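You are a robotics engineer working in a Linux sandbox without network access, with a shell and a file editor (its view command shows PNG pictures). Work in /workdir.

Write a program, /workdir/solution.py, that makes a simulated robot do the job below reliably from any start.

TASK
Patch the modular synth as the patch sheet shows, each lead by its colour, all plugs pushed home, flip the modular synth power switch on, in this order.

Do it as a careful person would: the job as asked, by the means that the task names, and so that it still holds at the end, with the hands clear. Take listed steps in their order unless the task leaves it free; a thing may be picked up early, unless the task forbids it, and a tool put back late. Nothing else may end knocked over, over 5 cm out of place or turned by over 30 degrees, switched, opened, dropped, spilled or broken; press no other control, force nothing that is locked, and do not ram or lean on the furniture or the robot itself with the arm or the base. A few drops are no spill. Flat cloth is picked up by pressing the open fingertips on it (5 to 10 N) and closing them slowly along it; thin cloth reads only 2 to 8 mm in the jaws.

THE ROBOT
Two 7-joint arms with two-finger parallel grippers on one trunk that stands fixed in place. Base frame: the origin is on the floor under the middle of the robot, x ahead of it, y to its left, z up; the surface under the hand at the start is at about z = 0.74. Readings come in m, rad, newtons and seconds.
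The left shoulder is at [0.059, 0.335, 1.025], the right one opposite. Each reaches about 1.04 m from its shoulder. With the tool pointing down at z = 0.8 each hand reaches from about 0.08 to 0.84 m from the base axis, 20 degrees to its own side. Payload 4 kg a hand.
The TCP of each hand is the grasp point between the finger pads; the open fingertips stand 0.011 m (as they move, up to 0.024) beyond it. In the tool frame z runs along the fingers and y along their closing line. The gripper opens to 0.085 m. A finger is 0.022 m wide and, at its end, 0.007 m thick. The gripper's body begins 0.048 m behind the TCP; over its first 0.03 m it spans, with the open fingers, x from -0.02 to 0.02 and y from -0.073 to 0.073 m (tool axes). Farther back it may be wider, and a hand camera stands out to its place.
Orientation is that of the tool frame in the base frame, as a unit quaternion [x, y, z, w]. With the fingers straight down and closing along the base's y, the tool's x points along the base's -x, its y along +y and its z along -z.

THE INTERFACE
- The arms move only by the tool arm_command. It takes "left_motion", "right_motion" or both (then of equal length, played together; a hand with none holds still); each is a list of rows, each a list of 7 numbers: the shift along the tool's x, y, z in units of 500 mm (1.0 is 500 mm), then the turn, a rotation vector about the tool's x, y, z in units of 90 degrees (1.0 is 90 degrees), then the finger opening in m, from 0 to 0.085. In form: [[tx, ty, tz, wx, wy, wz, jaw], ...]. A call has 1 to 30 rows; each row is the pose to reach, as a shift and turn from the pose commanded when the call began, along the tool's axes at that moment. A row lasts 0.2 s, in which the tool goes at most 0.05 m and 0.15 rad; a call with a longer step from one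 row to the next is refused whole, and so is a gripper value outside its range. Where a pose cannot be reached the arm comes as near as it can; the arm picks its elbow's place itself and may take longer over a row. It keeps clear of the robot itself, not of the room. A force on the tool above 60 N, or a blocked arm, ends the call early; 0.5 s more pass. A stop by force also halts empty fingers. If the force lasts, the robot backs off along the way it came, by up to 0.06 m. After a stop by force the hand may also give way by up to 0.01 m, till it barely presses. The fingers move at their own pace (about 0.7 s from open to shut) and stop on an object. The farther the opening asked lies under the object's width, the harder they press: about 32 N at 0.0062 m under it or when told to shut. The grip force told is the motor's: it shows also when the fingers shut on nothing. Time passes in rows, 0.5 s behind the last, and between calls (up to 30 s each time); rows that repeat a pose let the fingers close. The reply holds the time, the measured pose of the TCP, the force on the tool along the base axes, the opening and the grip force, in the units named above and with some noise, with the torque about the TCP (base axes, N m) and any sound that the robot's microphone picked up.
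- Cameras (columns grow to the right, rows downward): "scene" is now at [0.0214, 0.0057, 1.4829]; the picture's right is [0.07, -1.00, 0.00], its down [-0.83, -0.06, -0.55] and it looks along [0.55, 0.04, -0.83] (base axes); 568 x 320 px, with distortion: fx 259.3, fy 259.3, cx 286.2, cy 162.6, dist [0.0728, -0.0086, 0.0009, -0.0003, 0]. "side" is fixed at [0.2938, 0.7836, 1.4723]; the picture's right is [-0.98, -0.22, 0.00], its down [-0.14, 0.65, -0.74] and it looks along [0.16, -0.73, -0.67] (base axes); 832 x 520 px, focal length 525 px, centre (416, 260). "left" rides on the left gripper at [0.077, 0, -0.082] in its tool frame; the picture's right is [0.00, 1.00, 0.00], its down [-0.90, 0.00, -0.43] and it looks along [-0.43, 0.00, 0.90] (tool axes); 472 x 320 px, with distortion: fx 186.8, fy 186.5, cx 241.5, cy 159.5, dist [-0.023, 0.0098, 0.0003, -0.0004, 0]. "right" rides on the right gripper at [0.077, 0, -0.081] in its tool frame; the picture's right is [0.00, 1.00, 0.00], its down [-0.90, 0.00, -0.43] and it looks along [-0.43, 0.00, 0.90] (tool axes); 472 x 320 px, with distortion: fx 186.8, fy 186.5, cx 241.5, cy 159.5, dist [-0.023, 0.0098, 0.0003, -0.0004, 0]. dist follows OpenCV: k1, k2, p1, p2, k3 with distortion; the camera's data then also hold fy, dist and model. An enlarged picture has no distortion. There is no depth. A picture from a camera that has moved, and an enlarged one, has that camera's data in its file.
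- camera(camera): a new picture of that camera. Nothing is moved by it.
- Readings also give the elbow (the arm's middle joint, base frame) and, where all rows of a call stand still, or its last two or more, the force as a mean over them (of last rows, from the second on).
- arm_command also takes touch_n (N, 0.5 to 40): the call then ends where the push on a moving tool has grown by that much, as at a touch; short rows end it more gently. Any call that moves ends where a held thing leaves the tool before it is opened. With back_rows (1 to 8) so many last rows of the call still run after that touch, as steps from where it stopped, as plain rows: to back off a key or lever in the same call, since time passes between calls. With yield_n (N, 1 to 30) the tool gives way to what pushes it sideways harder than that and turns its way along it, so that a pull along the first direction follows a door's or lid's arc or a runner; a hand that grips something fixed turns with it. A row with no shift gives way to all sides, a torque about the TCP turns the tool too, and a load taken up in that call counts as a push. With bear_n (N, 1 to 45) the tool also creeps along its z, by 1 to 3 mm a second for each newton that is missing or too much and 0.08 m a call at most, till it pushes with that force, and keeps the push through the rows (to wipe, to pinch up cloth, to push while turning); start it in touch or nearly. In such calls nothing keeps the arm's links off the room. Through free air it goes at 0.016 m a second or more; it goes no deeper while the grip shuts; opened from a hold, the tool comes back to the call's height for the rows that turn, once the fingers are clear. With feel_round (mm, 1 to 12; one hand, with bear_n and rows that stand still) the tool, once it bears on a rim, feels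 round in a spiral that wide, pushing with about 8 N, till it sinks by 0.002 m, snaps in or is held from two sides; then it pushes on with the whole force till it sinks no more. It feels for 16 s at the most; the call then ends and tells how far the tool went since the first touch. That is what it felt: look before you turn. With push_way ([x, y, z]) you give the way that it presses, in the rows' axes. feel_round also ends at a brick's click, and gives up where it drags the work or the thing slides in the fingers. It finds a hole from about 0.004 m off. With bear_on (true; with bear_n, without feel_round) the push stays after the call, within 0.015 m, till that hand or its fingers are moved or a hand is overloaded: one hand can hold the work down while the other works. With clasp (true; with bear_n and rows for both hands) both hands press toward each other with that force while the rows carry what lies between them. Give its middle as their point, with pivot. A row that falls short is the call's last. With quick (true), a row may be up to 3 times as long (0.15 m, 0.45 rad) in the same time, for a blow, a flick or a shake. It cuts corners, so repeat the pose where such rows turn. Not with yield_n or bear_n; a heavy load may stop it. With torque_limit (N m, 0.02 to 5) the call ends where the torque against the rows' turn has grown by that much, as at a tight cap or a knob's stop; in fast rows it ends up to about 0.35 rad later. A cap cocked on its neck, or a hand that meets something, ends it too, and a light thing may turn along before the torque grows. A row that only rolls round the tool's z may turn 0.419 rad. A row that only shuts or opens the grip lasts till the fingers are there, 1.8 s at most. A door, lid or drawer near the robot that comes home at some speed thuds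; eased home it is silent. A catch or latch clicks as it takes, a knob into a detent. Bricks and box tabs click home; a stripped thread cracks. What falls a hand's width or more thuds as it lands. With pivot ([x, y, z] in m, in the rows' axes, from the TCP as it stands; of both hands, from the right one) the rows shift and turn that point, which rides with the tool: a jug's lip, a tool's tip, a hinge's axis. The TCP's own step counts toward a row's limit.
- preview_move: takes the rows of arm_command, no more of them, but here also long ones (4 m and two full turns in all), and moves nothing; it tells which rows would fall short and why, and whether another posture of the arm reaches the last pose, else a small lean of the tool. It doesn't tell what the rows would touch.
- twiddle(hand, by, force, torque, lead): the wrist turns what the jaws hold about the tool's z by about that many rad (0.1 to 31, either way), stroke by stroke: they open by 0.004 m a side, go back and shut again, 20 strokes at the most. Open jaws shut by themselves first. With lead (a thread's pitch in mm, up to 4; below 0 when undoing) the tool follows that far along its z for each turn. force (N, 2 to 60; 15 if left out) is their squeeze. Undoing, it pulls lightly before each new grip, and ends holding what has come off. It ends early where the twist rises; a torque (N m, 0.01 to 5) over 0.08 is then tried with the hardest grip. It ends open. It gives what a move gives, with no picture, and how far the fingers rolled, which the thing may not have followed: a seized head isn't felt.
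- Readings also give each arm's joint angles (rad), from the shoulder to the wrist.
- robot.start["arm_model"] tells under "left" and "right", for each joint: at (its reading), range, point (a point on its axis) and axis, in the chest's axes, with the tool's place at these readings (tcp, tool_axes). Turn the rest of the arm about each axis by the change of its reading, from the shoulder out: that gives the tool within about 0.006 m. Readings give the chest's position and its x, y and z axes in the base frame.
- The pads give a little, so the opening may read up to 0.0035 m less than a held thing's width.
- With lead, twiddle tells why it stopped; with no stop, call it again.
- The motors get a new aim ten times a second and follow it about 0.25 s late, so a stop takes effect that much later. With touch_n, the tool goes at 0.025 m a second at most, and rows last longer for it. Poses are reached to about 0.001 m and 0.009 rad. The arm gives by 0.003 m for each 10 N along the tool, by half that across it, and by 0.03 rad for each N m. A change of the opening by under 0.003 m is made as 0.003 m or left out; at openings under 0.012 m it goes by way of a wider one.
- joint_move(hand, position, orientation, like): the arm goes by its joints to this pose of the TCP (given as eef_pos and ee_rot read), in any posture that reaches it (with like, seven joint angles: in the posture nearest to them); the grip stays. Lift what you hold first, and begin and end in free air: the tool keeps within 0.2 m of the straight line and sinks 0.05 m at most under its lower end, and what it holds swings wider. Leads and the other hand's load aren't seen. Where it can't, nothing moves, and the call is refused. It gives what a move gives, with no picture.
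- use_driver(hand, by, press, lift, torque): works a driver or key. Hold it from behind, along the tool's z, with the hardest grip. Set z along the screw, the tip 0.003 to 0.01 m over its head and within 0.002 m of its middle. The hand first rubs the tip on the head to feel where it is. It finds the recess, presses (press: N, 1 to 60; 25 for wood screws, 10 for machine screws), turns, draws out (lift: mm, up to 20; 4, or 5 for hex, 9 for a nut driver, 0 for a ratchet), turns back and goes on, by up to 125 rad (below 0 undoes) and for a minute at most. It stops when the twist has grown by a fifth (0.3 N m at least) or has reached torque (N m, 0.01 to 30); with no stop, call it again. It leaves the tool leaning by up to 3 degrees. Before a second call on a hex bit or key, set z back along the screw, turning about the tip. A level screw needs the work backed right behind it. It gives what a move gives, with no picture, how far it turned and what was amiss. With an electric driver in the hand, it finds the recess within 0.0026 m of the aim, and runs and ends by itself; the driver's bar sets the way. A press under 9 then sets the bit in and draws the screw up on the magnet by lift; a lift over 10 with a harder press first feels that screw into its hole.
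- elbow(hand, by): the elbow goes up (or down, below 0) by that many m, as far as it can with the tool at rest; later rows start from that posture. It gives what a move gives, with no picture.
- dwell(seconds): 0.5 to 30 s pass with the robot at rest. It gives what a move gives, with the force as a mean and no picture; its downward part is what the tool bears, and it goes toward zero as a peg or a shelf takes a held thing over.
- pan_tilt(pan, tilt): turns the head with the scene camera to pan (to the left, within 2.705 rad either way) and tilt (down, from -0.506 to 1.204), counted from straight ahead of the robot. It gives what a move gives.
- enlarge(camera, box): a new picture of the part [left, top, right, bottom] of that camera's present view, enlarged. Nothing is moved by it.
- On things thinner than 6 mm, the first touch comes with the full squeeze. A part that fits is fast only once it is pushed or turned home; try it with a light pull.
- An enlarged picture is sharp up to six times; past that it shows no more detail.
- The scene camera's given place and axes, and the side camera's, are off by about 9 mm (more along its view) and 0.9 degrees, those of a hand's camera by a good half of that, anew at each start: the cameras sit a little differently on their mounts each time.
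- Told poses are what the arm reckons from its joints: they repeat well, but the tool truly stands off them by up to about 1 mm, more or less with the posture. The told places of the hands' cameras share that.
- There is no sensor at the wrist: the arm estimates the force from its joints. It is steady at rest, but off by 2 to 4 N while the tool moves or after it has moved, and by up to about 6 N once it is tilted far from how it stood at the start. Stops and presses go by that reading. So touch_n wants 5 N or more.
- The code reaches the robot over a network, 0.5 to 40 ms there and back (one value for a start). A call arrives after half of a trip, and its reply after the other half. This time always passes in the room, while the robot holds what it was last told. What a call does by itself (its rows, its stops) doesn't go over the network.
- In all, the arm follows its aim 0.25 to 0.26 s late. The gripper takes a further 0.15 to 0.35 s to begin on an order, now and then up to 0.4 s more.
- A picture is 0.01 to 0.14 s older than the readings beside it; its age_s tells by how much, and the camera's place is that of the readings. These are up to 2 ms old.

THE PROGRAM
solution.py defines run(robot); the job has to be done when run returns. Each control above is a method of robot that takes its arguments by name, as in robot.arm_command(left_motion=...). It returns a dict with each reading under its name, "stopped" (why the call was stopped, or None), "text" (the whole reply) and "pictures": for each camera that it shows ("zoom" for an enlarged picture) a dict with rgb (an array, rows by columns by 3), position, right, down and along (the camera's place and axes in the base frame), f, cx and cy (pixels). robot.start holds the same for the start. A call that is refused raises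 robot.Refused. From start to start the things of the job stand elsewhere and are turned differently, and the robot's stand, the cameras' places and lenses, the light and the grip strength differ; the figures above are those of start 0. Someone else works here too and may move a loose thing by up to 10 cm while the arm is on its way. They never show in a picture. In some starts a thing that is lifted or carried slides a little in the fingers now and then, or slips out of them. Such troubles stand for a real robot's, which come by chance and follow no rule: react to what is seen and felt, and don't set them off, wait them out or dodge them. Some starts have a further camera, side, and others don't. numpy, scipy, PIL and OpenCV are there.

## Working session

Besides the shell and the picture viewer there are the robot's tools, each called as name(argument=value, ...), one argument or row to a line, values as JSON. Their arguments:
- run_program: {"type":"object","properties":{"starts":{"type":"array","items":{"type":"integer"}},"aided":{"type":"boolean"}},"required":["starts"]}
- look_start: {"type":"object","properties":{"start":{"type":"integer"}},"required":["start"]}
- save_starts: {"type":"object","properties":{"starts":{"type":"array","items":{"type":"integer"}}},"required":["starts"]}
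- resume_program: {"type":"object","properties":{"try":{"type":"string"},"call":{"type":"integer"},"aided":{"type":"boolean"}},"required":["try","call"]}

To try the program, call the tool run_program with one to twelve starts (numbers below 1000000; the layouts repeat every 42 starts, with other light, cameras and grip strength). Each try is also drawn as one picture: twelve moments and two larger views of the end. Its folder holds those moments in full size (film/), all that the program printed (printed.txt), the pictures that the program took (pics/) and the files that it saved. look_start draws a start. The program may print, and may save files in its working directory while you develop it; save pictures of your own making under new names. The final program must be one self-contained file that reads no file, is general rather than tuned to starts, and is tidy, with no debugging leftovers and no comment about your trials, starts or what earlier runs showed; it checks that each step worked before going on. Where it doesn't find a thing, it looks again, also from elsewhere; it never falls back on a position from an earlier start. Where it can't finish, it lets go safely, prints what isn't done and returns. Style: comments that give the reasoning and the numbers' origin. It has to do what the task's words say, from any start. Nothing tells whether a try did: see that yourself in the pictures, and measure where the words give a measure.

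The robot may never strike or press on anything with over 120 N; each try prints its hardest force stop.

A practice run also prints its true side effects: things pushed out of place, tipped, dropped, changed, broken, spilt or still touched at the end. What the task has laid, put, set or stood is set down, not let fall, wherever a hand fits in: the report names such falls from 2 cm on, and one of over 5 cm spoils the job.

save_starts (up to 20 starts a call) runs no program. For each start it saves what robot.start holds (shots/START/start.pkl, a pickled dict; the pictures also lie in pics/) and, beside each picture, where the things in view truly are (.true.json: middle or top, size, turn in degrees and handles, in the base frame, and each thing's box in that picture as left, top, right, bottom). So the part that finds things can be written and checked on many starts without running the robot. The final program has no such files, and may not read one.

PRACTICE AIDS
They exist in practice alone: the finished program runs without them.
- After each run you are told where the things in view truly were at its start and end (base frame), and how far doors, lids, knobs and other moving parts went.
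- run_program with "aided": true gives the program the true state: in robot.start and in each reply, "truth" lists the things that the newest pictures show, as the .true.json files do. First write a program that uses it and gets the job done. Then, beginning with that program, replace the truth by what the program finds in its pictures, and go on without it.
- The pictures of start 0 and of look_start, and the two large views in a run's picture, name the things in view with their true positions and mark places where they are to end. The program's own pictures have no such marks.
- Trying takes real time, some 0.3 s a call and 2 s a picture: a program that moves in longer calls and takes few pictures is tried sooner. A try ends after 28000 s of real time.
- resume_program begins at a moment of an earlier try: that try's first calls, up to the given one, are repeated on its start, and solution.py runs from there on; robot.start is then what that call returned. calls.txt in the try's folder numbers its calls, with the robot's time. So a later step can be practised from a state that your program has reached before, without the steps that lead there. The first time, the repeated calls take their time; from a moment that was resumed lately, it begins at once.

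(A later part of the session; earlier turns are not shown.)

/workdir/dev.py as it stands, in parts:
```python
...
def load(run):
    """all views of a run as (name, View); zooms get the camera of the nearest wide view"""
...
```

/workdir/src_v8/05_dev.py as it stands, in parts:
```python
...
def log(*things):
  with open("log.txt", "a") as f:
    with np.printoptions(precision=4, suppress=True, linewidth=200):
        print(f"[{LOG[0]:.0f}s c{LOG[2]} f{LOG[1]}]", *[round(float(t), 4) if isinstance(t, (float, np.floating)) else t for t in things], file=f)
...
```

```bash
cd /workdir && ls runs/060_start61 | grep -v -E "fit|state" ; cat runs/060_start61/printed.txt | head; for r in 060_start3 060_start45 060_start50 060_start61 059_start38; do echo == $r; grep -E "sheet|shove|tow" runs/$r/log.txt | cut -c1-150 | head -30; done
```

```text
calls.txt
film
film.png
log.txt
pics
printed.txt
solution.py
Not done: the power is not seen to be on; leads still to be patched: none. Last trouble: joint_move was refused (it found no way there; nothing moved).
== 060_start3
[77s c42 f0] sheet [0.0021 0.0001 0.0026] 0.0014
[101s c65 f0] sheet [-15.5149  -6.0016   0.0713] 3.7299
[101s c65 f0] tow 0.0518
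[102s c68 f0] sheet [-14.6275   3.1757  -0.147 ] 3.2136
[102s c68 f0] tow 0.0251
[104s c71 f0] sheet [-15.1461   5.3362   0.0281] 3.0173
[104s c71 f0] tow -0.0015
[116s c80 f0] sheet [-0.0039  0.0051  0.0021] 0.0184
[164s c111 f0] sheet [0.0244 0.0044 0.0151] -0.0175
[189s c131 f0] sheet [-3.0098 -2.9849 -0.0403] 0.9513
[244s c164 f0] sheet [  1.359  -10.0832   0.0004] 1.0145
[266s c183 f0] sheet [-1.0171 -3.3019  0.0267] 0.6095
[313s c214 f0] sheet [-0.2634 -9.9328 -0.0205] 0.7445
[313s c215 f0] shove [ 0.0256 -0.0175  0.    ]
[316s c219 f0] sheet [ 0.0015 -0.0007 -0.0026] 0.0011
[335s c237 f0] sheet [-3.5787 -4.043  -0.0351] 1.1979
[383s c266 f0] sheet [ 0.8371 -5.8263  0.0592] 0.1553
[383s c267 f0] shove [ 0.0346 -0.0269 -0.    ]
[386s c271 f0] sheet [ 0.0098  0.0065 -0.0021] -0.0009
[407s c290 f0] sheet [-0.7511 -1.2915 -0.0513] 0.3353
[459s c327 f0] sheet [-4.9062 12.4261  0.0132] -4.8874
[459s c328 f0] shove [ 0.0246 -0.0126  0.    ]
[462s c332 f0] sheet [-0.0062  0.0012  0.0018] 0.0011
[503s c361 f0] sheet [-4.495  -0.9869  0.0241] 0.971
[503s c362 f0] shove [ 0.0251 -0.0212  0.    ]
[506s c366 f0] sheet [ 0.0018 -0.0064 -0.    ] 0.0042
[532s c387 f0] sheet [-0.0053 -0.0026  0.0026] -0.0
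[576s c416 f0] sheet [ -6.6991 -17.3047  -0.0604] -1.2359
[599s c431 f0] sheet [-0.0232  0.0306  0.0095] -0.0026
[599s c432 f0] shove [ 0.0354 -0.105   0.0001]
== 060_start45
[78s c43 f0] sheet [ 0.0044  0.0009 -0.0025] -0.0011
[99s c66 f0] sheet [-17.4812  -1.5701   0.0753] 4.023
[99s c66 f0] tow 0.0481
[100s c69 f0] sheet [-14.0614   0.2117  -0.0272] 3.2034
[100s c69 f0] tow 0.0224
[102s c72 f0] sheet [-13.3185   3.9313   0.0208] 2.6828
[102s c72 f0] tow -0.001
[116s c82 f0] sheet [-0.0257  0.0599 -0.0376] -0.004
[161s c113 f0] sheet [ 6.0133 -0.6348  0.0484] 0.4754
[184s c133 f0] sheet [-5.1694 -0.8851 -0.0281] 1.1064
[250s c173 f0] sheet [-1.7703 22.5753 -0.053 ] -4.1777
[288s c203 f0] sheet [0.0034 0.009  0.002 ] -0.0035
[307s c222 f0] sheet [0.0931 0.0106 0.0066] 0.0067
[347s c251 f0] sheet [-7.8186 19.2104  0.07  ] -5.493
[364s c264 f0] sheet [-0.027   0.0034  0.0046] -0.0101
[364s c265 f0] shove [-0.0415  0.0174 -0.0001]
[394s c285 f0] sheet [-4.9253 -6.8741 -0.014 ] 0.0703
[414s c304 f0] sheet [-0.1353  0.8897 -0.0006] -0.0437
[454s c331 f0] sheet [13.3321 75.2688  0.0173] -6.8318
[470s c344 f0] sheet [ 12.8069 -17.9526   0.0096] -1.6907
[470s c346 f0] shove [-0.1007  0.0507 -0.0001]
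[510s c366 f0] sheet [-24.2876 -76.9523   0.03  ] 7.9006
[510s c371 f0] sheet [ 0.0021 -0.001  -0.0024] -0.0004
== 060_start50
[79s c42 f0] sheet [0.0038 0.001  0.0021] -0.0023
[124s c76 f0] sheet [-0.1387 -0.6979  0.0013] 0.1261
[152s c97 f0] sheet [ 0.0138 -0.0213  0.0033] 0.0002
[197s c126 f0] sheet [-5.5478 -1.8207  0.0258] -1.8106
[220s c141 f0] sheet [ 0.0227  0.0289 -0.0225] -0.0088
[220s c145 f0] sheet [-0.0105 -0.0964  0.0182] -0.0072
== 060_start61
[74s c41 f0] sheet [-0.0051  0.0084  0.0014] -0.001
[94s c64 f0] sheet [ 3.2547  3.7682 -0.1931] -1.1266
[154s c99 f0] sheet [  8.0569 -13.3457   0.1678] 4.4768
[191s c119 f0] sheet [-0.0122 -0.0099 -0.0001] 0.0006
[233s c149 f0] sheet [-1.4076 -0.6106  0.0025] 0.3388
[275s c181 f0] sheet [ 0.0502  1.1624 -0.0075] -0.1793
[304s c201 f0] sheet [0.001  0.1085 0.0041] -0.0134
[353s c232 f0] sheet [ -1.0501 -17.4486   0.0362] -1.8508
[375s c246 f0] sheet [-0.022  -0.037  -0.0012] -0.0086
[375s c247 f0] shove [ 0.0275 -0.0022 -0.    ]
[377s c251 f0] sheet [ 0.0013  0.0025 -0.0011] -0.0001
[377s c255 f0] sheet [ 0.0002 -0.0055 -0.0008] -0.0001
== 059_start38
[78s c42 f0] sheet [ 0.005  -0.0001 -0.0025] -0.0006
[78s c45 f0] shove [-0.025   0.0363  0.    ]
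[114s c65 f0] sheet [ -3.1964 -36.5574   0.0514] 4.4251
[165s c97 f0] sheet [-0.0119 -0.0037  0.0081] 0.0008
[192s c117 f0] sheet [ 0.5069 -2.4776  0.0138] 0.1781
[256s c158 f0] sheet [-12.5869  19.2911  -0.115 ] -7.8242
[288s c185 f0] sheet [ 0.0039  0.0038 -0.0016] -0.0011
[315s c205 f0] sheet [-0.0076  0.0007  0.0014] -0.001
[362s c237 f0] sheet [-1.432  -9.727   0.0357] -0.882
[386s c252 f0] sheet [-0.0298  0.0003 -0.0085] -0.0026
[386s c256 f0] sheet [-0.0019  0.      0.002 ] 0.0001
[506s c353 f10] sheet [ 0.0505  0.0148 -0.0454] -0.0026
[635s c452 f20] sheet [ 0.1782  0.0485 -0.1182] -0.0233
[767s c561 f33] sheet [ 0.0448  0.0051 -0.0405] 0.0022
[880s c656 f43] sheet [ 0.0567  0.0115 -0.041 ] -0.0058
[999s c759 f54] sheet [-0.1306 -0.0289  0.098 ] 0.01
[1131s c863 f65] sheet [-0.0939  0.0002  0.0786] -0.0008
```

```bash
cd /workdir && cat src/72_survey.py src/78_sight.py src/70_eyes.py
```

```text
# ---------------------------------------------------------------- the survey

class Survey:
    """Finds the synth and the sheet and keeps track of them, calibrates the cameras and reads the sheet."""

    def __init__(self, job):
        self.job, self.eyes, self.room = job, job.eyes, job.room

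    def zoom_on(self, camera, panel):
        return self.eyes.zoom(camera, panel.place(lattice(np.zeros(3), (0.17, 0.1, 0), 0.01)))

    def find_synth(self):
        """Roughly, with the head's camera; if it is not in sight, the head looks round the table."""
        panel = find_panel(self.eyes.look("scene"))
        for y in (0, 0.35, -0.35):
            panel = panel or find_panel(self.eyes.turn_head(np.array([0.55, y, TABLE_Z])))
        if not panel:
            raise Trouble("the synth is not to be seen")
        self.room.panel = panel
        # Aimed a little behind the panel, the head has the leads and the sheet in view too.
        self.room.sheet = find_sheet(self.eyes.turn_head(panel.place([0.05, 0.06, 0])), self.room)

    def calibrate(self):
        """The cameras sit some 6 mm and half a degree off their told places, and a jack forgives under 2 mm.
        Views of the panel from differently turned hands tell each camera's error from the panel's own place."""
        views = []
        for hand in self.job.hands.values():
            taken = 0
            for u, heading, tilt, distance in ((0.0, -10, -15, 0.26), (-0.08, 45, -5, 0.23), (-0.05, -60, 15, 0.21),
                                               (-0.06, -90, 30, 0.21), (0.0, -35, -10, 0.22), (-0.05, 20, 15, 0.22)):
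                axes = attitude(np.radians(heading) * hand.side, np.radians(tilt))
                try:
                    hand.fly_to([self.eyes.facing(hand, self.room.panel.place([u * hand.side, 0, 0]), axes, distance)])
                except Trouble:
                    continue
                views.append(self.eyes.look(hand.name))
                if len(views) == 1:
                    self.room.panel = find_panel(views[0], self.room.panel) or self.room.panel
                taken += 1
                if taken == 4:
                    break
            self.job.park(hand)
            if taken < 2:
                raise Trouble(f"the {hand.name} hand cannot look at the panel")
        hands = {name: np.zeros(6) for name in self.job.hands}
        # A wide search gets there from further off, a narrow one meets fewer false edges: the better fit counts.
        panel, mounts, agreed = max((fit_panel(views, self.room.panel, hands, (wide, 0.018, 0.012, 0.008, 0.004, 0.002))
                                     for wide in (0.018, 0.025)), key=lambda fit: fit[2])
        for view in views:
            view.remount(mounts[view.camera])
        # The head's camera may be 30 mm off at the panel: begin from where it sees the stripes itself.
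        scene = self.zoom_on("scene", self.room.panel)
        offset = panel.origin - (find_panel(self.eyes.lenses["scene"], panel) or panel).origin
        _, head, head_agreed = fit_panel([scene], panel, {"scene": np.r_[offset @ scene.R, 0, 0, 0]}, (0.02, 0.008, 0.004, 0.002), 1e-5)
        log("calibrated", panel.origin, panel.yaw, agreed, head_agreed, {k: v * 1e3 for k, v in {**mounts, **head}.items()})
        if min(agreed, head_agreed) < 0.7:
            raise Trouble("the cameras could not be calibrated")
        self.room.panel = panel
        self.eyes.mounts.update(mounts, **head)
        self.eyes.learn_whites(views + [scene], panel)

    def refit(self, views, panel):
        """Take the panel to be where the views show it, within 10 mm of the given one, if they show it well enough."""
        height = self.room.panel.origin[2]
        panel, _, agreed = fit_panel(views, Panel((*panel.origin[:2], height), panel.yaw), {}, (0.01, 0.005, 0.002), 0.005, lift_play=1e-4)
        log("synth", [v.camera for v in views], (panel.origin - self.room.panel.origin) * 1e3, panel.yaw - self.room.panel.yaw, agreed)
        if agreed > 0.3:    # leads, fingers and their shadows hide up to half of the rims
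            self.room.panel = panel
        return agreed > 0.3

    def follow_synth(self):
        """The synth stands loose: 7 N sideways slide it, and someone may move it."""
        if not self.refit([self.zoom_on("scene", self.room.panel)], self.room.panel):
            for camera in self.eyes.mounts:
                panel = find_panel(self.eyes.look(camera), self.room.panel, 0.15, 24)
                if panel and self.refit([self.zoom_on(camera, panel)], panel):
                    break

    def zoom_on_sheet(self, camera, sheet):
        return self.eyes.zoom(camera, sheet[0] + on_sheet([-0.08, 1.08], [[-0.08], [1.08]]).reshape(-1, 3) @ sheet[1])

    def follow_sheet(self):
        """Its stand is loose too. A place that is further off than someone would move it is a false find."""
        sheet = find_sheet(self.eyes.look("scene"), self.room)
        sheet = fit_sheet(self.zoom_on_sheet("scene", sheet), sheet)
        log("sheet", (sheet[0] - self.room.sheet[0]) * 1e3, np.degrees(np.arcsin(np.cross(self.room.sheet[1][0], sheet[1][0])[2])))
        if norm(sheet[0] - self.room.sheet[0]) < 0.15:
            self.room.sheet = sheet

    def register(self):
        """The hand cameras' errors as the arms now stand, found on the panel itself, so that the arms' own
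        errors of about 1 mm drop out."""
        panel = self.room.panel
        views = [self.eyes.look(name) for name in self.job.hands if self.eyes.lens(name).shows(panel.place(plate_rims()[0])).mean() > 0.3]
        if not views or not self.refit(views, panel):
            raise Trouble("the synth is not where it was")
        mounts = dict(self.eyes.mounts)
        for view in views:
            _, fitted, agreed = fit_panel([view], self.room.panel, {view.camera: mounts[view.camera]}, (0.004, 0.002), 1e-6, 0.002)
            log("registered", view.camera, (fitted[view.camera] - mounts[view.camera]) * 1e3, agreed)
            mounts.update(fitted if agreed > 0.3 else {})
        return mounts

    def read_patch(self):
        """With the head's camera, and failing that with a hand's from near by."""
        for hand in (None, None, *self.job.hands.values()):
            self.room.sheet = find_sheet(self.eyes.look("scene"), self.room)
            foot, axes = self.room.sheet
            if hand:
                tool = attitude(np.arctan2(-axes[2, 1], -axes[2, 0]), np.radians(25))
                hand.fly_to([self.eyes.facing(hand, foot + 0.14 * axes[1], tool, d) for d in (0.36, 0.32, 0.4)])
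            view = self.zoom_on_sheet(hand.name if hand else "scene", self.room.sheet)
            sheet = fit_sheet(view, self.room.sheet)
            patch = read_sheet(view, sheet)
            if hand:
                self.job.park(hand)
            if patch:
                self.room.sheet = sheet
                return patch
        raise Trouble("the patch sheet could not be read")

    def lamp_lit(self):
        """Lit, the power lamp (4 mm) outshines the white plates; unlit it has under half their brightness."""
        panel = self.room.panel
        spots = panel.place(lattice(np.array([*LAMP, 0.002]), (0.006, 0.006, 0), 0.0005)).reshape(25, 25, 3)
        views = self.eyes.zooms(spots.reshape(-1, 3))
        shine = [cv2.erode(view.sample(spots)[..., 1], np.ones((5, 5), np.uint8)).max() / min(view.white[1], 235) for view in views]
        log("LAMP", [v.camera for v in views], shine)
        return max(shine, default=0) > 0.9


# ---------------------------------------------------------------- seeing one lead

class Sight:
    """Finds the plugs of one colour: lying, dangling, in the fingers and in a jack."""

    def __init__(self, job, colour):
        self.job, self.eyes, self.room, self.colour = job, job.eyes, job.room, colour

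    def lying(self, view, near, half, axes, count=1):
        """Finds at the height of near and with the slope of the axes, which is what lets one camera do."""
        def on_its_level(plug):
            return [(plug.at(-BODY / 2)[2] - near[2]) / 0.0003, (plug.axis[2] - axes[0, 2]) / 0.02]

        return find_plugs([view], self.colour, lattice(near, (*half, 0), 0.0025), axes, on_its_level, count, strict=True)

    def in_space(self, views, near, half, step, axes, **how):
        """Finds anywhere in a box on which two of the views agree."""
        found = find_plugs(views, self.colour, lattice(near, half, step), axes, **how) if len(views) > 1 else []
        for find in found:  #DEV
            log("in_air", find.score, find.plug.foot, find.plug.axis, find.agree)  #DEV
            shot(views, find.plug)  #DEV
        return [find for find in found if find.score > 0.44 and sorted(find.agree)[-2] >= 14]

    def crowding(self, view, plug):
        """The share of the table beside the plug, where the fingers come down, that leads take up.
        Seen aslant, the plug itself covers it up to 10 mm from its axis."""
        beside = 0.001 * np.r_[-20:-7:2, 8:21:2]
        spots = plug.at(np.linspace(-BODY, 0, 12)[:, None, None]) + beside[:, None] * np.cross(plug.axis, UP)
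        return sum((view.sample(spots, view.masks[colour]) * (abs(beside) > 0.011 * (colour == self.colour))).mean() for colour in COLOURS)

    def on_table(self, camera, places):
        """Plugs flat on the table round these places (u, v), as (score, crowding, plug). A clear view gives
        a plug over 0.6; cables, wooden blocks and the sheet's drawing come to 0.5."""
        found = []
        for u, v in places:
            near = self.room.panel.place([u, v, PLUG_RADIUS - PANEL_HEIGHT])
            view = self.eyes.zoom(camera, lattice(near, (0.12, 0.2, 0), 0.04))
            found += [(score, self.crowding(view, plug), plug) for score, plug, agree in self.lying(view, near, (0.17, 0.24), flat_axes(), 3)
                      if score > 0.57 and agree[0] >= 20 and not self.eyes.behind_arm(view, plug.foot)]     # the gripper has bluish glints
        return found

    def over_synth(self):
        """Plugs that have come down on the synth or on other leads, from the head and both parked hands."""
        found = []
        for u in (-0.17, 0.05, 0.27):
            near, half = self.room.panel.place([u, 0.02, 0.025]), (0.19, 0.125, 0.085)
            views = self.eyes.zooms(lattice(near, (0.15, 0.1, 0.05), 0.05))
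            found += [(score, 0, plug) for score, plug, _ in self.in_space(views, near, half, 0.004, axes_round(UP, 180), count=3, strict=True)
                      if score > 0.5]
        return found

    def find_loose(self):
        """The lead's plugs as (crowding, plug). After a trouble it may lie anywhere, so it is sought more widely."""
        for hand in self.job.hands.values():
            self.job.park(hand)
        self.job.survey.follow_synth()
        self.job.survey.follow_sheet()
        found = self.on_table("scene", itertools.product((-0.28, 0.05, 0.38), (-0.13, 0.15)))
        if self.job.troubles or not found:
            # The head takes a raised plug for one further off on the table.
            head = self.eyes.lens("scene")
            raised = [item for item in self.over_synth() if item[2].at(-BODY / 2)[2] > self.room.table + 0.009]
            found = raised + [item for item in found if all(norm(head.project(item[2].foot) - head.project(plug.foot)) > 6
                                                            for _, _, plug in raised)]
        for hand in self.job.hands.values():
            if not found:
                u = 0.05 - 0.3 * hand.side
                target = self.room.panel.place([u, 0.02, -PANEL_HEIGHT])
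                hand.fly_to([self.eyes.facing(hand, target, attitude(0, np.radians(tilt)), 0.45) for tilt in (-10, 5, -25)])
                found = self.on_table(hand.name, [(u, -0.13), (u, 0.15)])
        plugs = []
        for _, crowding, plug in sorted(found, key=lambda item: -item[0]):
            if all(norm(plug.at(-BODY / 2) - other.at(-BODY / 2)) > 0.01 for _, other in plugs):
                plugs.append((crowding, plug))
        log("loose", [(round(float(s), 2), round(float(c), 2), p.foot) for s, c, p in found])
        if not plugs:
            raise Trouble("the lead is not to be seen")
        return plugs[:2]

    def look_again(self, hand, plug):
        """The lying plug, as the hand's own camera sees it."""
        axes = turns(UP, np.radians(np.arange(-15, 16, 5))) @ plug.axis
        found = self.lying(self.eyes.zoom(hand.name, plug.surroundings(0.05)), plug.at(-BODY / 2), (0.025, 0.025), axes)
        log("lying", [(float(s), p.foot - plug.foot, p.axis, a) for s, p, a in found])
        if not found or found[0].score < 0.45:
            raise Trouble("the plug is not where it was")
        return found[0].plug

    def dangling(self, cameras, near, half):
        """The hanging plug, sought in that box and, unless it is clear there, in one twice as big:
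        it may swing, and the cable's curl may hold it up level."""
        found = []
        for half in np.outer((1, 2), half):
            views = [self.eyes.zoom(camera, lattice(near, half + 0.03, 0.01)) for camera in cameras if self.eyes.lens(camera).shows(near, 10)]
            found += self.in_space(views, near, half, 0.002 + half.max() / 40, axes_round(-UP, 110))
            if found and found[0].score > 0.5:
                break
        return max(found, key=lambda find: find.score).plug if found else None

    def settled(self, cameras, plug):
        """The dangling plug, once two looks find it in the same place."""
        near, plug = plug.at(-BODY / 2), None
        for _ in range(6):
            before, plug = plug, self.dangling(cameras, near, (0.03,) * 3)
            if plug and before and norm(plug.foot - before.foot) < 0.0025:
                return plug
            self.job.call("dwell", seconds=0.6 if plug and not before else 2.0)
        raise Trouble("the dangling plug is not to be seen at rest")

    def in_hand(self, hand, cameras, mounts):
        """Measure the held plug, which lies in the plane between the pads, but may have slid or turned in it.
        Tells whether it was plain to see."""
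        hand.check_hold()
        pose, was = hand.pose, hand.held
        around = was.to_room(pose).surroundings(0.03)
        views = [self.eyes.zoom(camera, around) for camera in cameras if self.eyes.lens(camera).shows(around.mean(0), 10)]
        for view in views:
            view.remount(mounts[view.camera])
            aside = (view.p - pose.p) @ pose.R[:, 1]
            if abs(aside) > 0.015:      # the nearer finger hides part of it; 2 mm are added for the arm's error
                finger = itertools.product((-0.013, 0.013), np.sign(aside) * np.array([PLUG_RADIUS, 0.013]), (-0.04, 0.027))
                view.hide(pose.p + np.array(list(finger)) @ pose.R.T)

        def between_pads(plug):
            # What the views cannot tell (one camera alone sees no depth) stays as it was.
            grip = plug.to_tool(pose)
            return [grip.at(-BODY / 2)[1] / 0.0015, grip.axis[1] / 0.02, *(grip.foot - was.foot) / 0.005, *(grip.axis - was.axis) / 0.15]

        middles = lattice(np.array([0, 0, 0.022]), (0.02, 0.002, 0.02), (0.002, 0.001, 0.002))
        axes = flat_axes(5)[:, [0, 2, 1]]
        found = find_plugs(views, self.colour, pose.p + middles @ pose.R.T, axes[axes @ was.axis > 0.4] @ pose.R.T,
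                           between_pads, like=was.to_room(pose))
        for score, plug, agree in found:  #DEV
            grip = plug.to_tool(pose)  #DEV
            log("in_hand", hand.name, score, grip.foot * 1e3, np.degrees(np.arctan2(grip.axis[0], grip.axis[2])), grip.axis[1], agree, hand.gap)  #DEV
            shot(views, plug)  #DEV
        plain = bool(found) and found[0].score > 0.37 and max(found[0].agree) >= 16
        if plain:
            hand.held = found[0].plug.to_tool(pose)
        return plain

    def check_grip(self, hand):
        return self.in_hand(hand, (hand.name, "scene"), self.eyes.mounts)

    def standing(self, views, jack):
        """How high this lead's plug stands in the jack, as each view has it that shows it plainly."""
        mouth = self.room.panel.jack(jack)
        middles = lattice(mouth + (BODY / 2 + 0.005) * UP, (0.001, 0.001, 0.007), 0.001)

        def upright(plug):
            return [*(plug.foot - mouth)[:2] / 0.0007, *plug.axis[:2] / 0.02]

        found = [find for view in views for find in find_plugs([view], self.colour, middles, -UP[None], upright, like=Plug(mouth, -UP))]
        log("standing", jack, [(round(float(s), 2), a[0], round(float(p.foot[2] - mouth[2]) * 1e3, 1)) for s, p, a in found])
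        return [plug.foot[2] - mouth[2] for score, plug, agree in found if score > 0.45 and agree[0] >= 20]
# ---------------------------------------------------------------- looking

class Eyes:
    """The three cameras that every start has, with what has been learnt of their errors."""

    def __init__(self, job):
        self.job = job
        self.mounts = {name: np.zeros(6) for name in ("scene", "left", "right")}
        self.whites = {name: (200, 200, 200) for name in self.mounts}
        self.lenses = {name: View(job.robot.start["pictures"][name], name, np.zeros(6)) for name in self.mounts}
        self.on_tool = {name: Pose((self.lenses[name].p - hand.pose.p) @ hand.pose.R, hand.pose.R.T @ self.lenses[name].R)
                        for name, hand in job.hands.items()}

    def view(self, picture, camera):
        return View(picture, camera, self.mounts[camera], self.whites[camera])

    def look(self, camera):
        self.lenses[camera] = self.view(self.job.call("camera", camera=camera)["pictures"][camera], camera)
        return self.lenses[camera]

    def lens(self, camera, pose=None):
        """The camera's geometry (no new picture) with its hand at the pose, or as it stands."""
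        lens = copy.copy(self.lenses[camera])
        if camera in self.on_tool:
            pose, seat = pose or self.job.hands[camera].pose, self.on_tool[camera]
            lens.told = Pose(pose.p + pose.R @ seat.p, pose.R @ seat.R)
        lens.remount(self.mounts[camera])
        return lens

    def zoom(self, camera, points):
        """An enlarged picture that takes in the points, at most six times, as no more detail comes beyond that."""
        lens = self.lens(camera)
        pixels = np.clip(lens.project(points), 0, lens.size)
        half = np.clip((np.ptp(pixels, axis=0) / 2 / lens.size).max(), 1 / 12, 0.5) * lens.size
        middle = np.clip((pixels.max(0) + pixels.min(0)) / 2, half, lens.size - half)
        box = np.round(np.r_[middle - half, middle + half]).astype(int).tolist()
        return self.view(self.job.call("enlarge", camera=camera, box=box)["pictures"]["zoom"], camera)

    def zooms(self, points):
        """Enlarged pictures from all cameras that look at the middle of the points."""
        return [self.zoom(camera, points) for camera in self.mounts if self.lens(camera).shows(points.mean(0), 10)]

    def behind_arm(self, view, point):
        sight = np.linspace(view.p, point, 40)[None]
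        return any(apart(sight, np.zeros(40), *hand.outline())[0] < 0 for hand in self.job.hands.values())

    def facing(self, hand, target, axes, distance):
        """The tool's pose, with these axes, from which its camera looks straight at the target."""
        seat = self.on_tool[hand.name]
        return Pose(target - axes @ (seat.p + distance * seat.R[:, 2]), axes)

    def turn_head(self, target):
        towards = target - self.lenses["scene"].p
        self.job.call("pan_tilt", pan=float(np.arctan2(towards[1], towards[0])),
                      tilt=float(np.arctan2(-towards[2], norm(towards[:2]))))
        return self.look("scene")

    def learn_whites(self, views, panel):
        points = panel.place([[(c * PITCH + u, v, 0) for u in (-0.022, 0.022) for v in np.linspace(-0.07, 0.07, 15)]
                              for c in (-2, 0, 2)])
        for camera in {view.camera for view in views}:
            colours = [view.sample(points)[view.shows(points, 2)] for view in views if view.camera == camera]
            self.whites[camera] = np.median(np.concatenate(colours), 0)
```

```bash
cd /workdir && ls -la --time-style=full-iso src/ | head -30
```

```text
total 172
drwxr-xr-x  2 agent agent  4096 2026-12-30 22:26:56.340373647 +0000 .
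drwxr-xr-x 17 agent agent  4096 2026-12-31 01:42:12.328568226 +0000 ..
-rw-r--r--  1 agent agent  2530 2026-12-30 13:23:12.016066178 +0000 00_head.py
-rw-r--r--  1 agent agent  2647 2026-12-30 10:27:56.531172113 +0000 05_dev.py
-rw-r--r--  1 agent agent  1415 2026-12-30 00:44:53.170234511 +0000 10_math.py
-rw-r--r--  1 agent agent  3883 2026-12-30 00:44:53.164778960 +0000 20_kin.py
-rw-r--r--  1 agent agent  7963 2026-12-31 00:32:57.654298656 +0000 30_room.py
-rw-r--r--  1 agent agent 10538 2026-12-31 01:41:50.709267625 +0000 40_hand.py
-rw-r--r--  1 agent agent 11873 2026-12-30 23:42:10.991652455 +0000 50_view.py
-rw-r--r--  1 agent agent  3777 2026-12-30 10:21:08.668667787 +0000 55_sheet.py
-rw-r--r--  1 agent agent 12582 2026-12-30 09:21:49.020924370 +0000 60_plug.py
-rw-r--r--  1 agent agent  3451 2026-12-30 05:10:36.232242959 +0000 70_eyes.py
-rw-r--r--  1 agent agent  7551 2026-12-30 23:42:33.270926770 +0000 72_survey.py
-rw-r--r--  1 agent agent  3531 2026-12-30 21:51:08.999949210 +0000 75_grips.py
-rw-r--r--  1 agent agent  9257 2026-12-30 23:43:35.461124672 +0000 78_sight.py
-rw-r--r--  1 agent agent 26853 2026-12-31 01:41:50.708972515 +0000 80_lead.py
-rw-r--r--  1 agent agent 26675 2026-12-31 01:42:12.327812808 +0000 85_snag.py
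-rw-r--r--  1 agent agent  8722 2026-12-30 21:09:04.476269051 +0000 90_job.py
```

```bash
cd /workdir && cat > stand.py <<'EOF'
import sys,re,glob,numpy as np
for run in sys.argv[1:]:
  for d in sorted(glob.glob(f'runs/{run}_start*')):
    s=np.zeros(4)
    for l in open(d+'/log.txt'):
        m=re.search(r'\] sheet \[(.*)\] (\S+)',l)
        if m: s+=np.r_[[float(x) for x in m[1].split()],float(m[2])]
    print(d[5:],np.round(s,1),'|d|=%.0f'%np.hypot(*s[:2]))
EOF
python stand.py 056 060; grep -A12 "shove" runs/060_start3/log.txt | tail -14 | cut -c1-160; python - <<'EOF'
import json,glob
t=json.load(open(sorted(glob.glob('/workdir/shots/3/pics/*scene*.true.json'))[0]))
print([ (x.get('name'), {k:v for k,v in x.items() if k not in('name','box')}) for x in (t if isinstance(t,list) else t.get('things',t))][:14])
EOF
```

```text
056_start11 [ 0.7 -1.8 -0.1  0.1] |d|=2
056_start19 [-34.8  55.2   0.1  -6.3] |d|=65
056_start199 [-0.3 -0.1  0.2 -0. ] |d|=0
056_start23 [ 13.6 -17.5   0.3   6.4] |d|=22
056_start3 [-26.7  -7.5   0.2   6.2] |d|=28
056_start35 [ 0.4  0.1 -0.4 -0. ] |d|=0
056_start38 [-6.4 13.6 -0.2 -8.3] |d|=15
056_start8 [-0.7 -1.8  0.2  0.3] |d|=2
060_start23 [  8.4 -36.   -0.   -2.3] |d|=37
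060_start3 [ -3.3 -14.6  -0.   -3.7] |d|=15
060_start45 [-56.8  17.3   0.1   1.2] |d|=59
060_start50 [-5.7 -2.6  0.  -1.7] |d|=6
060_start61 [  8.9 -26.4   0.    1.6] |d|=28
060_start65 [-12.7 -79.7   0.1   2.7] |d|=81
060_start80 [   8.1 -112.2    0.3    5.5] |d|=113
060_start87 [-14.4   4.3  -0.   -6.1] |d|=15
--
[599s c432 f0] shove [ 0.0354 -0.105   0.0001]
[599s c432 f0] stop left 0.9964 [-0.     -0.4226 -0.9063]
[633s c451 f0] sheet [64.4151 26.2285  0.0815] -13.4842
[633s c452 f0] emerging {}
[633s c452 f0] ===== pink
[633s c453 f0] synth ['scene'] [ 0.0008 -0.0008  0.    ] -0.0 1.0
[633s c455 f0] sheet [ 0.1227 -0.0384 -0.0107] 0.0107
[633s c461 f0] loose [(0.76, 0.45, array([0.6598, 0.3061, 0.7455])), (0.73, 0.22, array([0.6727, 0.3338, 0.7455])), (0.66, 0.18, array([0.6727, 0.1792, 0.7455])
[633s c461 f0] pick left 10.3103 Plug(foot=array([0.6727, 0.3338, 0.7455]), axis=array([-0.2096,  0.9778, -0.0004])) Plug(foot=array([0.0068, 0.    , 0.0385]), 
[633s c462 f0] emerging {'yellow': 0.0, 'green': 0.0, 'blue': 0.47, 'red': 0.0, 'purple': 0.0, 'orange': 0.0, 'pink': 0.0}
[633s c463 f0] emerging {'yellow': 0.0, 'green': 0.0, 'blue': 0.0, 'red': 0.0, 'purple': 0.0, 'orange': 0.0, 'pink': 0.0}
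[647s c468 f0] lying [(0.7730892952715642, array([-0.0046,  0.0022,  0.    ]), array([-0.0212,  0.9998, -0.0009]), [38])]
[649s c470 f0] lying [(0.7872857148304899, array([ 0.0006, -0.0002,  0.    ]), array([-0.0377,  0.9993, -0.0015]), [38])]
[('yellow patch lead', {'centre': [0.353, 0.203, 0.743], 'corners': [[0.353, 0.349, 0.746], [0.352, 0.057, 0.746], [0.352, 0.057, 0.746], [0.353, 0.349, 0.746]], 'top_z': 0.746}), ('yellow plug', {'centre': [0.353, 0.377, 0.746], 'size': [0.011, 0.011, 0.044], 'yaw': -5.0, 'tilt': 90, 'foot_top_z': [0.74, 0.751]}), ('yellow plug', {'centre': [0.352, 0.029, 0.746], 'size': [0.011, 0.011, 0.044], 'yaw': -5.0, 'tilt': 90, 'foot_top_z': [0.74, 0.751]}), ('blue patch lead', {'centre': [0.384, -0.346, 0.743], 'corners': [[0.361, -0.202, 0.746], [0.407, -0.49, 0.746], [0.407, -0.49, 0.746], [0.361, -0.202, 0.746]], 'top_z': 0.746}), ('blue plug', {'centre': [0.357, -0.174, 0.746], 'size': [0.011, 0.011, 0.044], 'yaw': 5.0, 'tilt': 90, 'foot_top_z': [0.74, 0.751]}), ('blue plug', {'centre': [0.411, -0.518, 0.746], 'size': [0.011, 0.011, 0.044], 'yaw': 5.0, 'tilt': 90, 'foot_top_z': [0.74, 0.751]}), ('green patch lead', {'centre': [0.398, 0.181, 0.743], 'corners': [[0.383, 0.035, 0.746], [0.383, 0.035, 0.746], [0.411, 0.326, 0.746], [0.411, 0.326, 0.746]], 'top_z': 0.746}), ('green plug', {'centre': [0.414, 0.354, 0.746], 'size': [0.011, 0.011, 0.044], 'yaw': -10.0, 'tilt': 90, 'foot_top_z': [0.74, 0.751]}), ('green plug', {'centre': [0.381, 0.008, 0.746], 'size': [0.011, 0.011, 0.044], 'yaw': -9.0, 'tilt': 90, 'foot_top_z': [0.74, 0.751]}), ('red patch lead', {'centre': [0.375, -0.2, 0.743], 'corners': [[0.338, -0.059, 0.746], [0.412, -0.341, 0.746], [0.412, -0.341, 0.746], [0.338, -0.059, 0.746]], 'top_z': 0.746}), ('red plug', {'centre':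 [0.331, -0.032, 0.746], 'size': [0.011, 0.011, 0.044], 'yaw': 10.0, 'tilt': 90, 'foot_top_z': [0.74, 0.751]}), ('red plug', {'centre': [0.419, -0.369, 0.746], 'size': [0.011, 0.011, 0.044], 'yaw': 11.0, 'tilt': 90, 'foot_top_z': [0.74, 0.751]}), ('purple patch lead', {'centre': [0.678, 0.194, 0.743], 'corners': [[0.63, 0.056, 0.746], [0.63, 0.056, 0.746], [0.727, 0.332, 0.746], [0.727, 0.332, 0.746]], 'top_z': 0.746}), ('purple plug', {'centre': [0.736, 0.358, 0.746], 'size': [0.011, 0.011, 0.044], 'yaw': -23.0, 'tilt': 90, 'foot_top_z': [0.74, 0.751]})]
```

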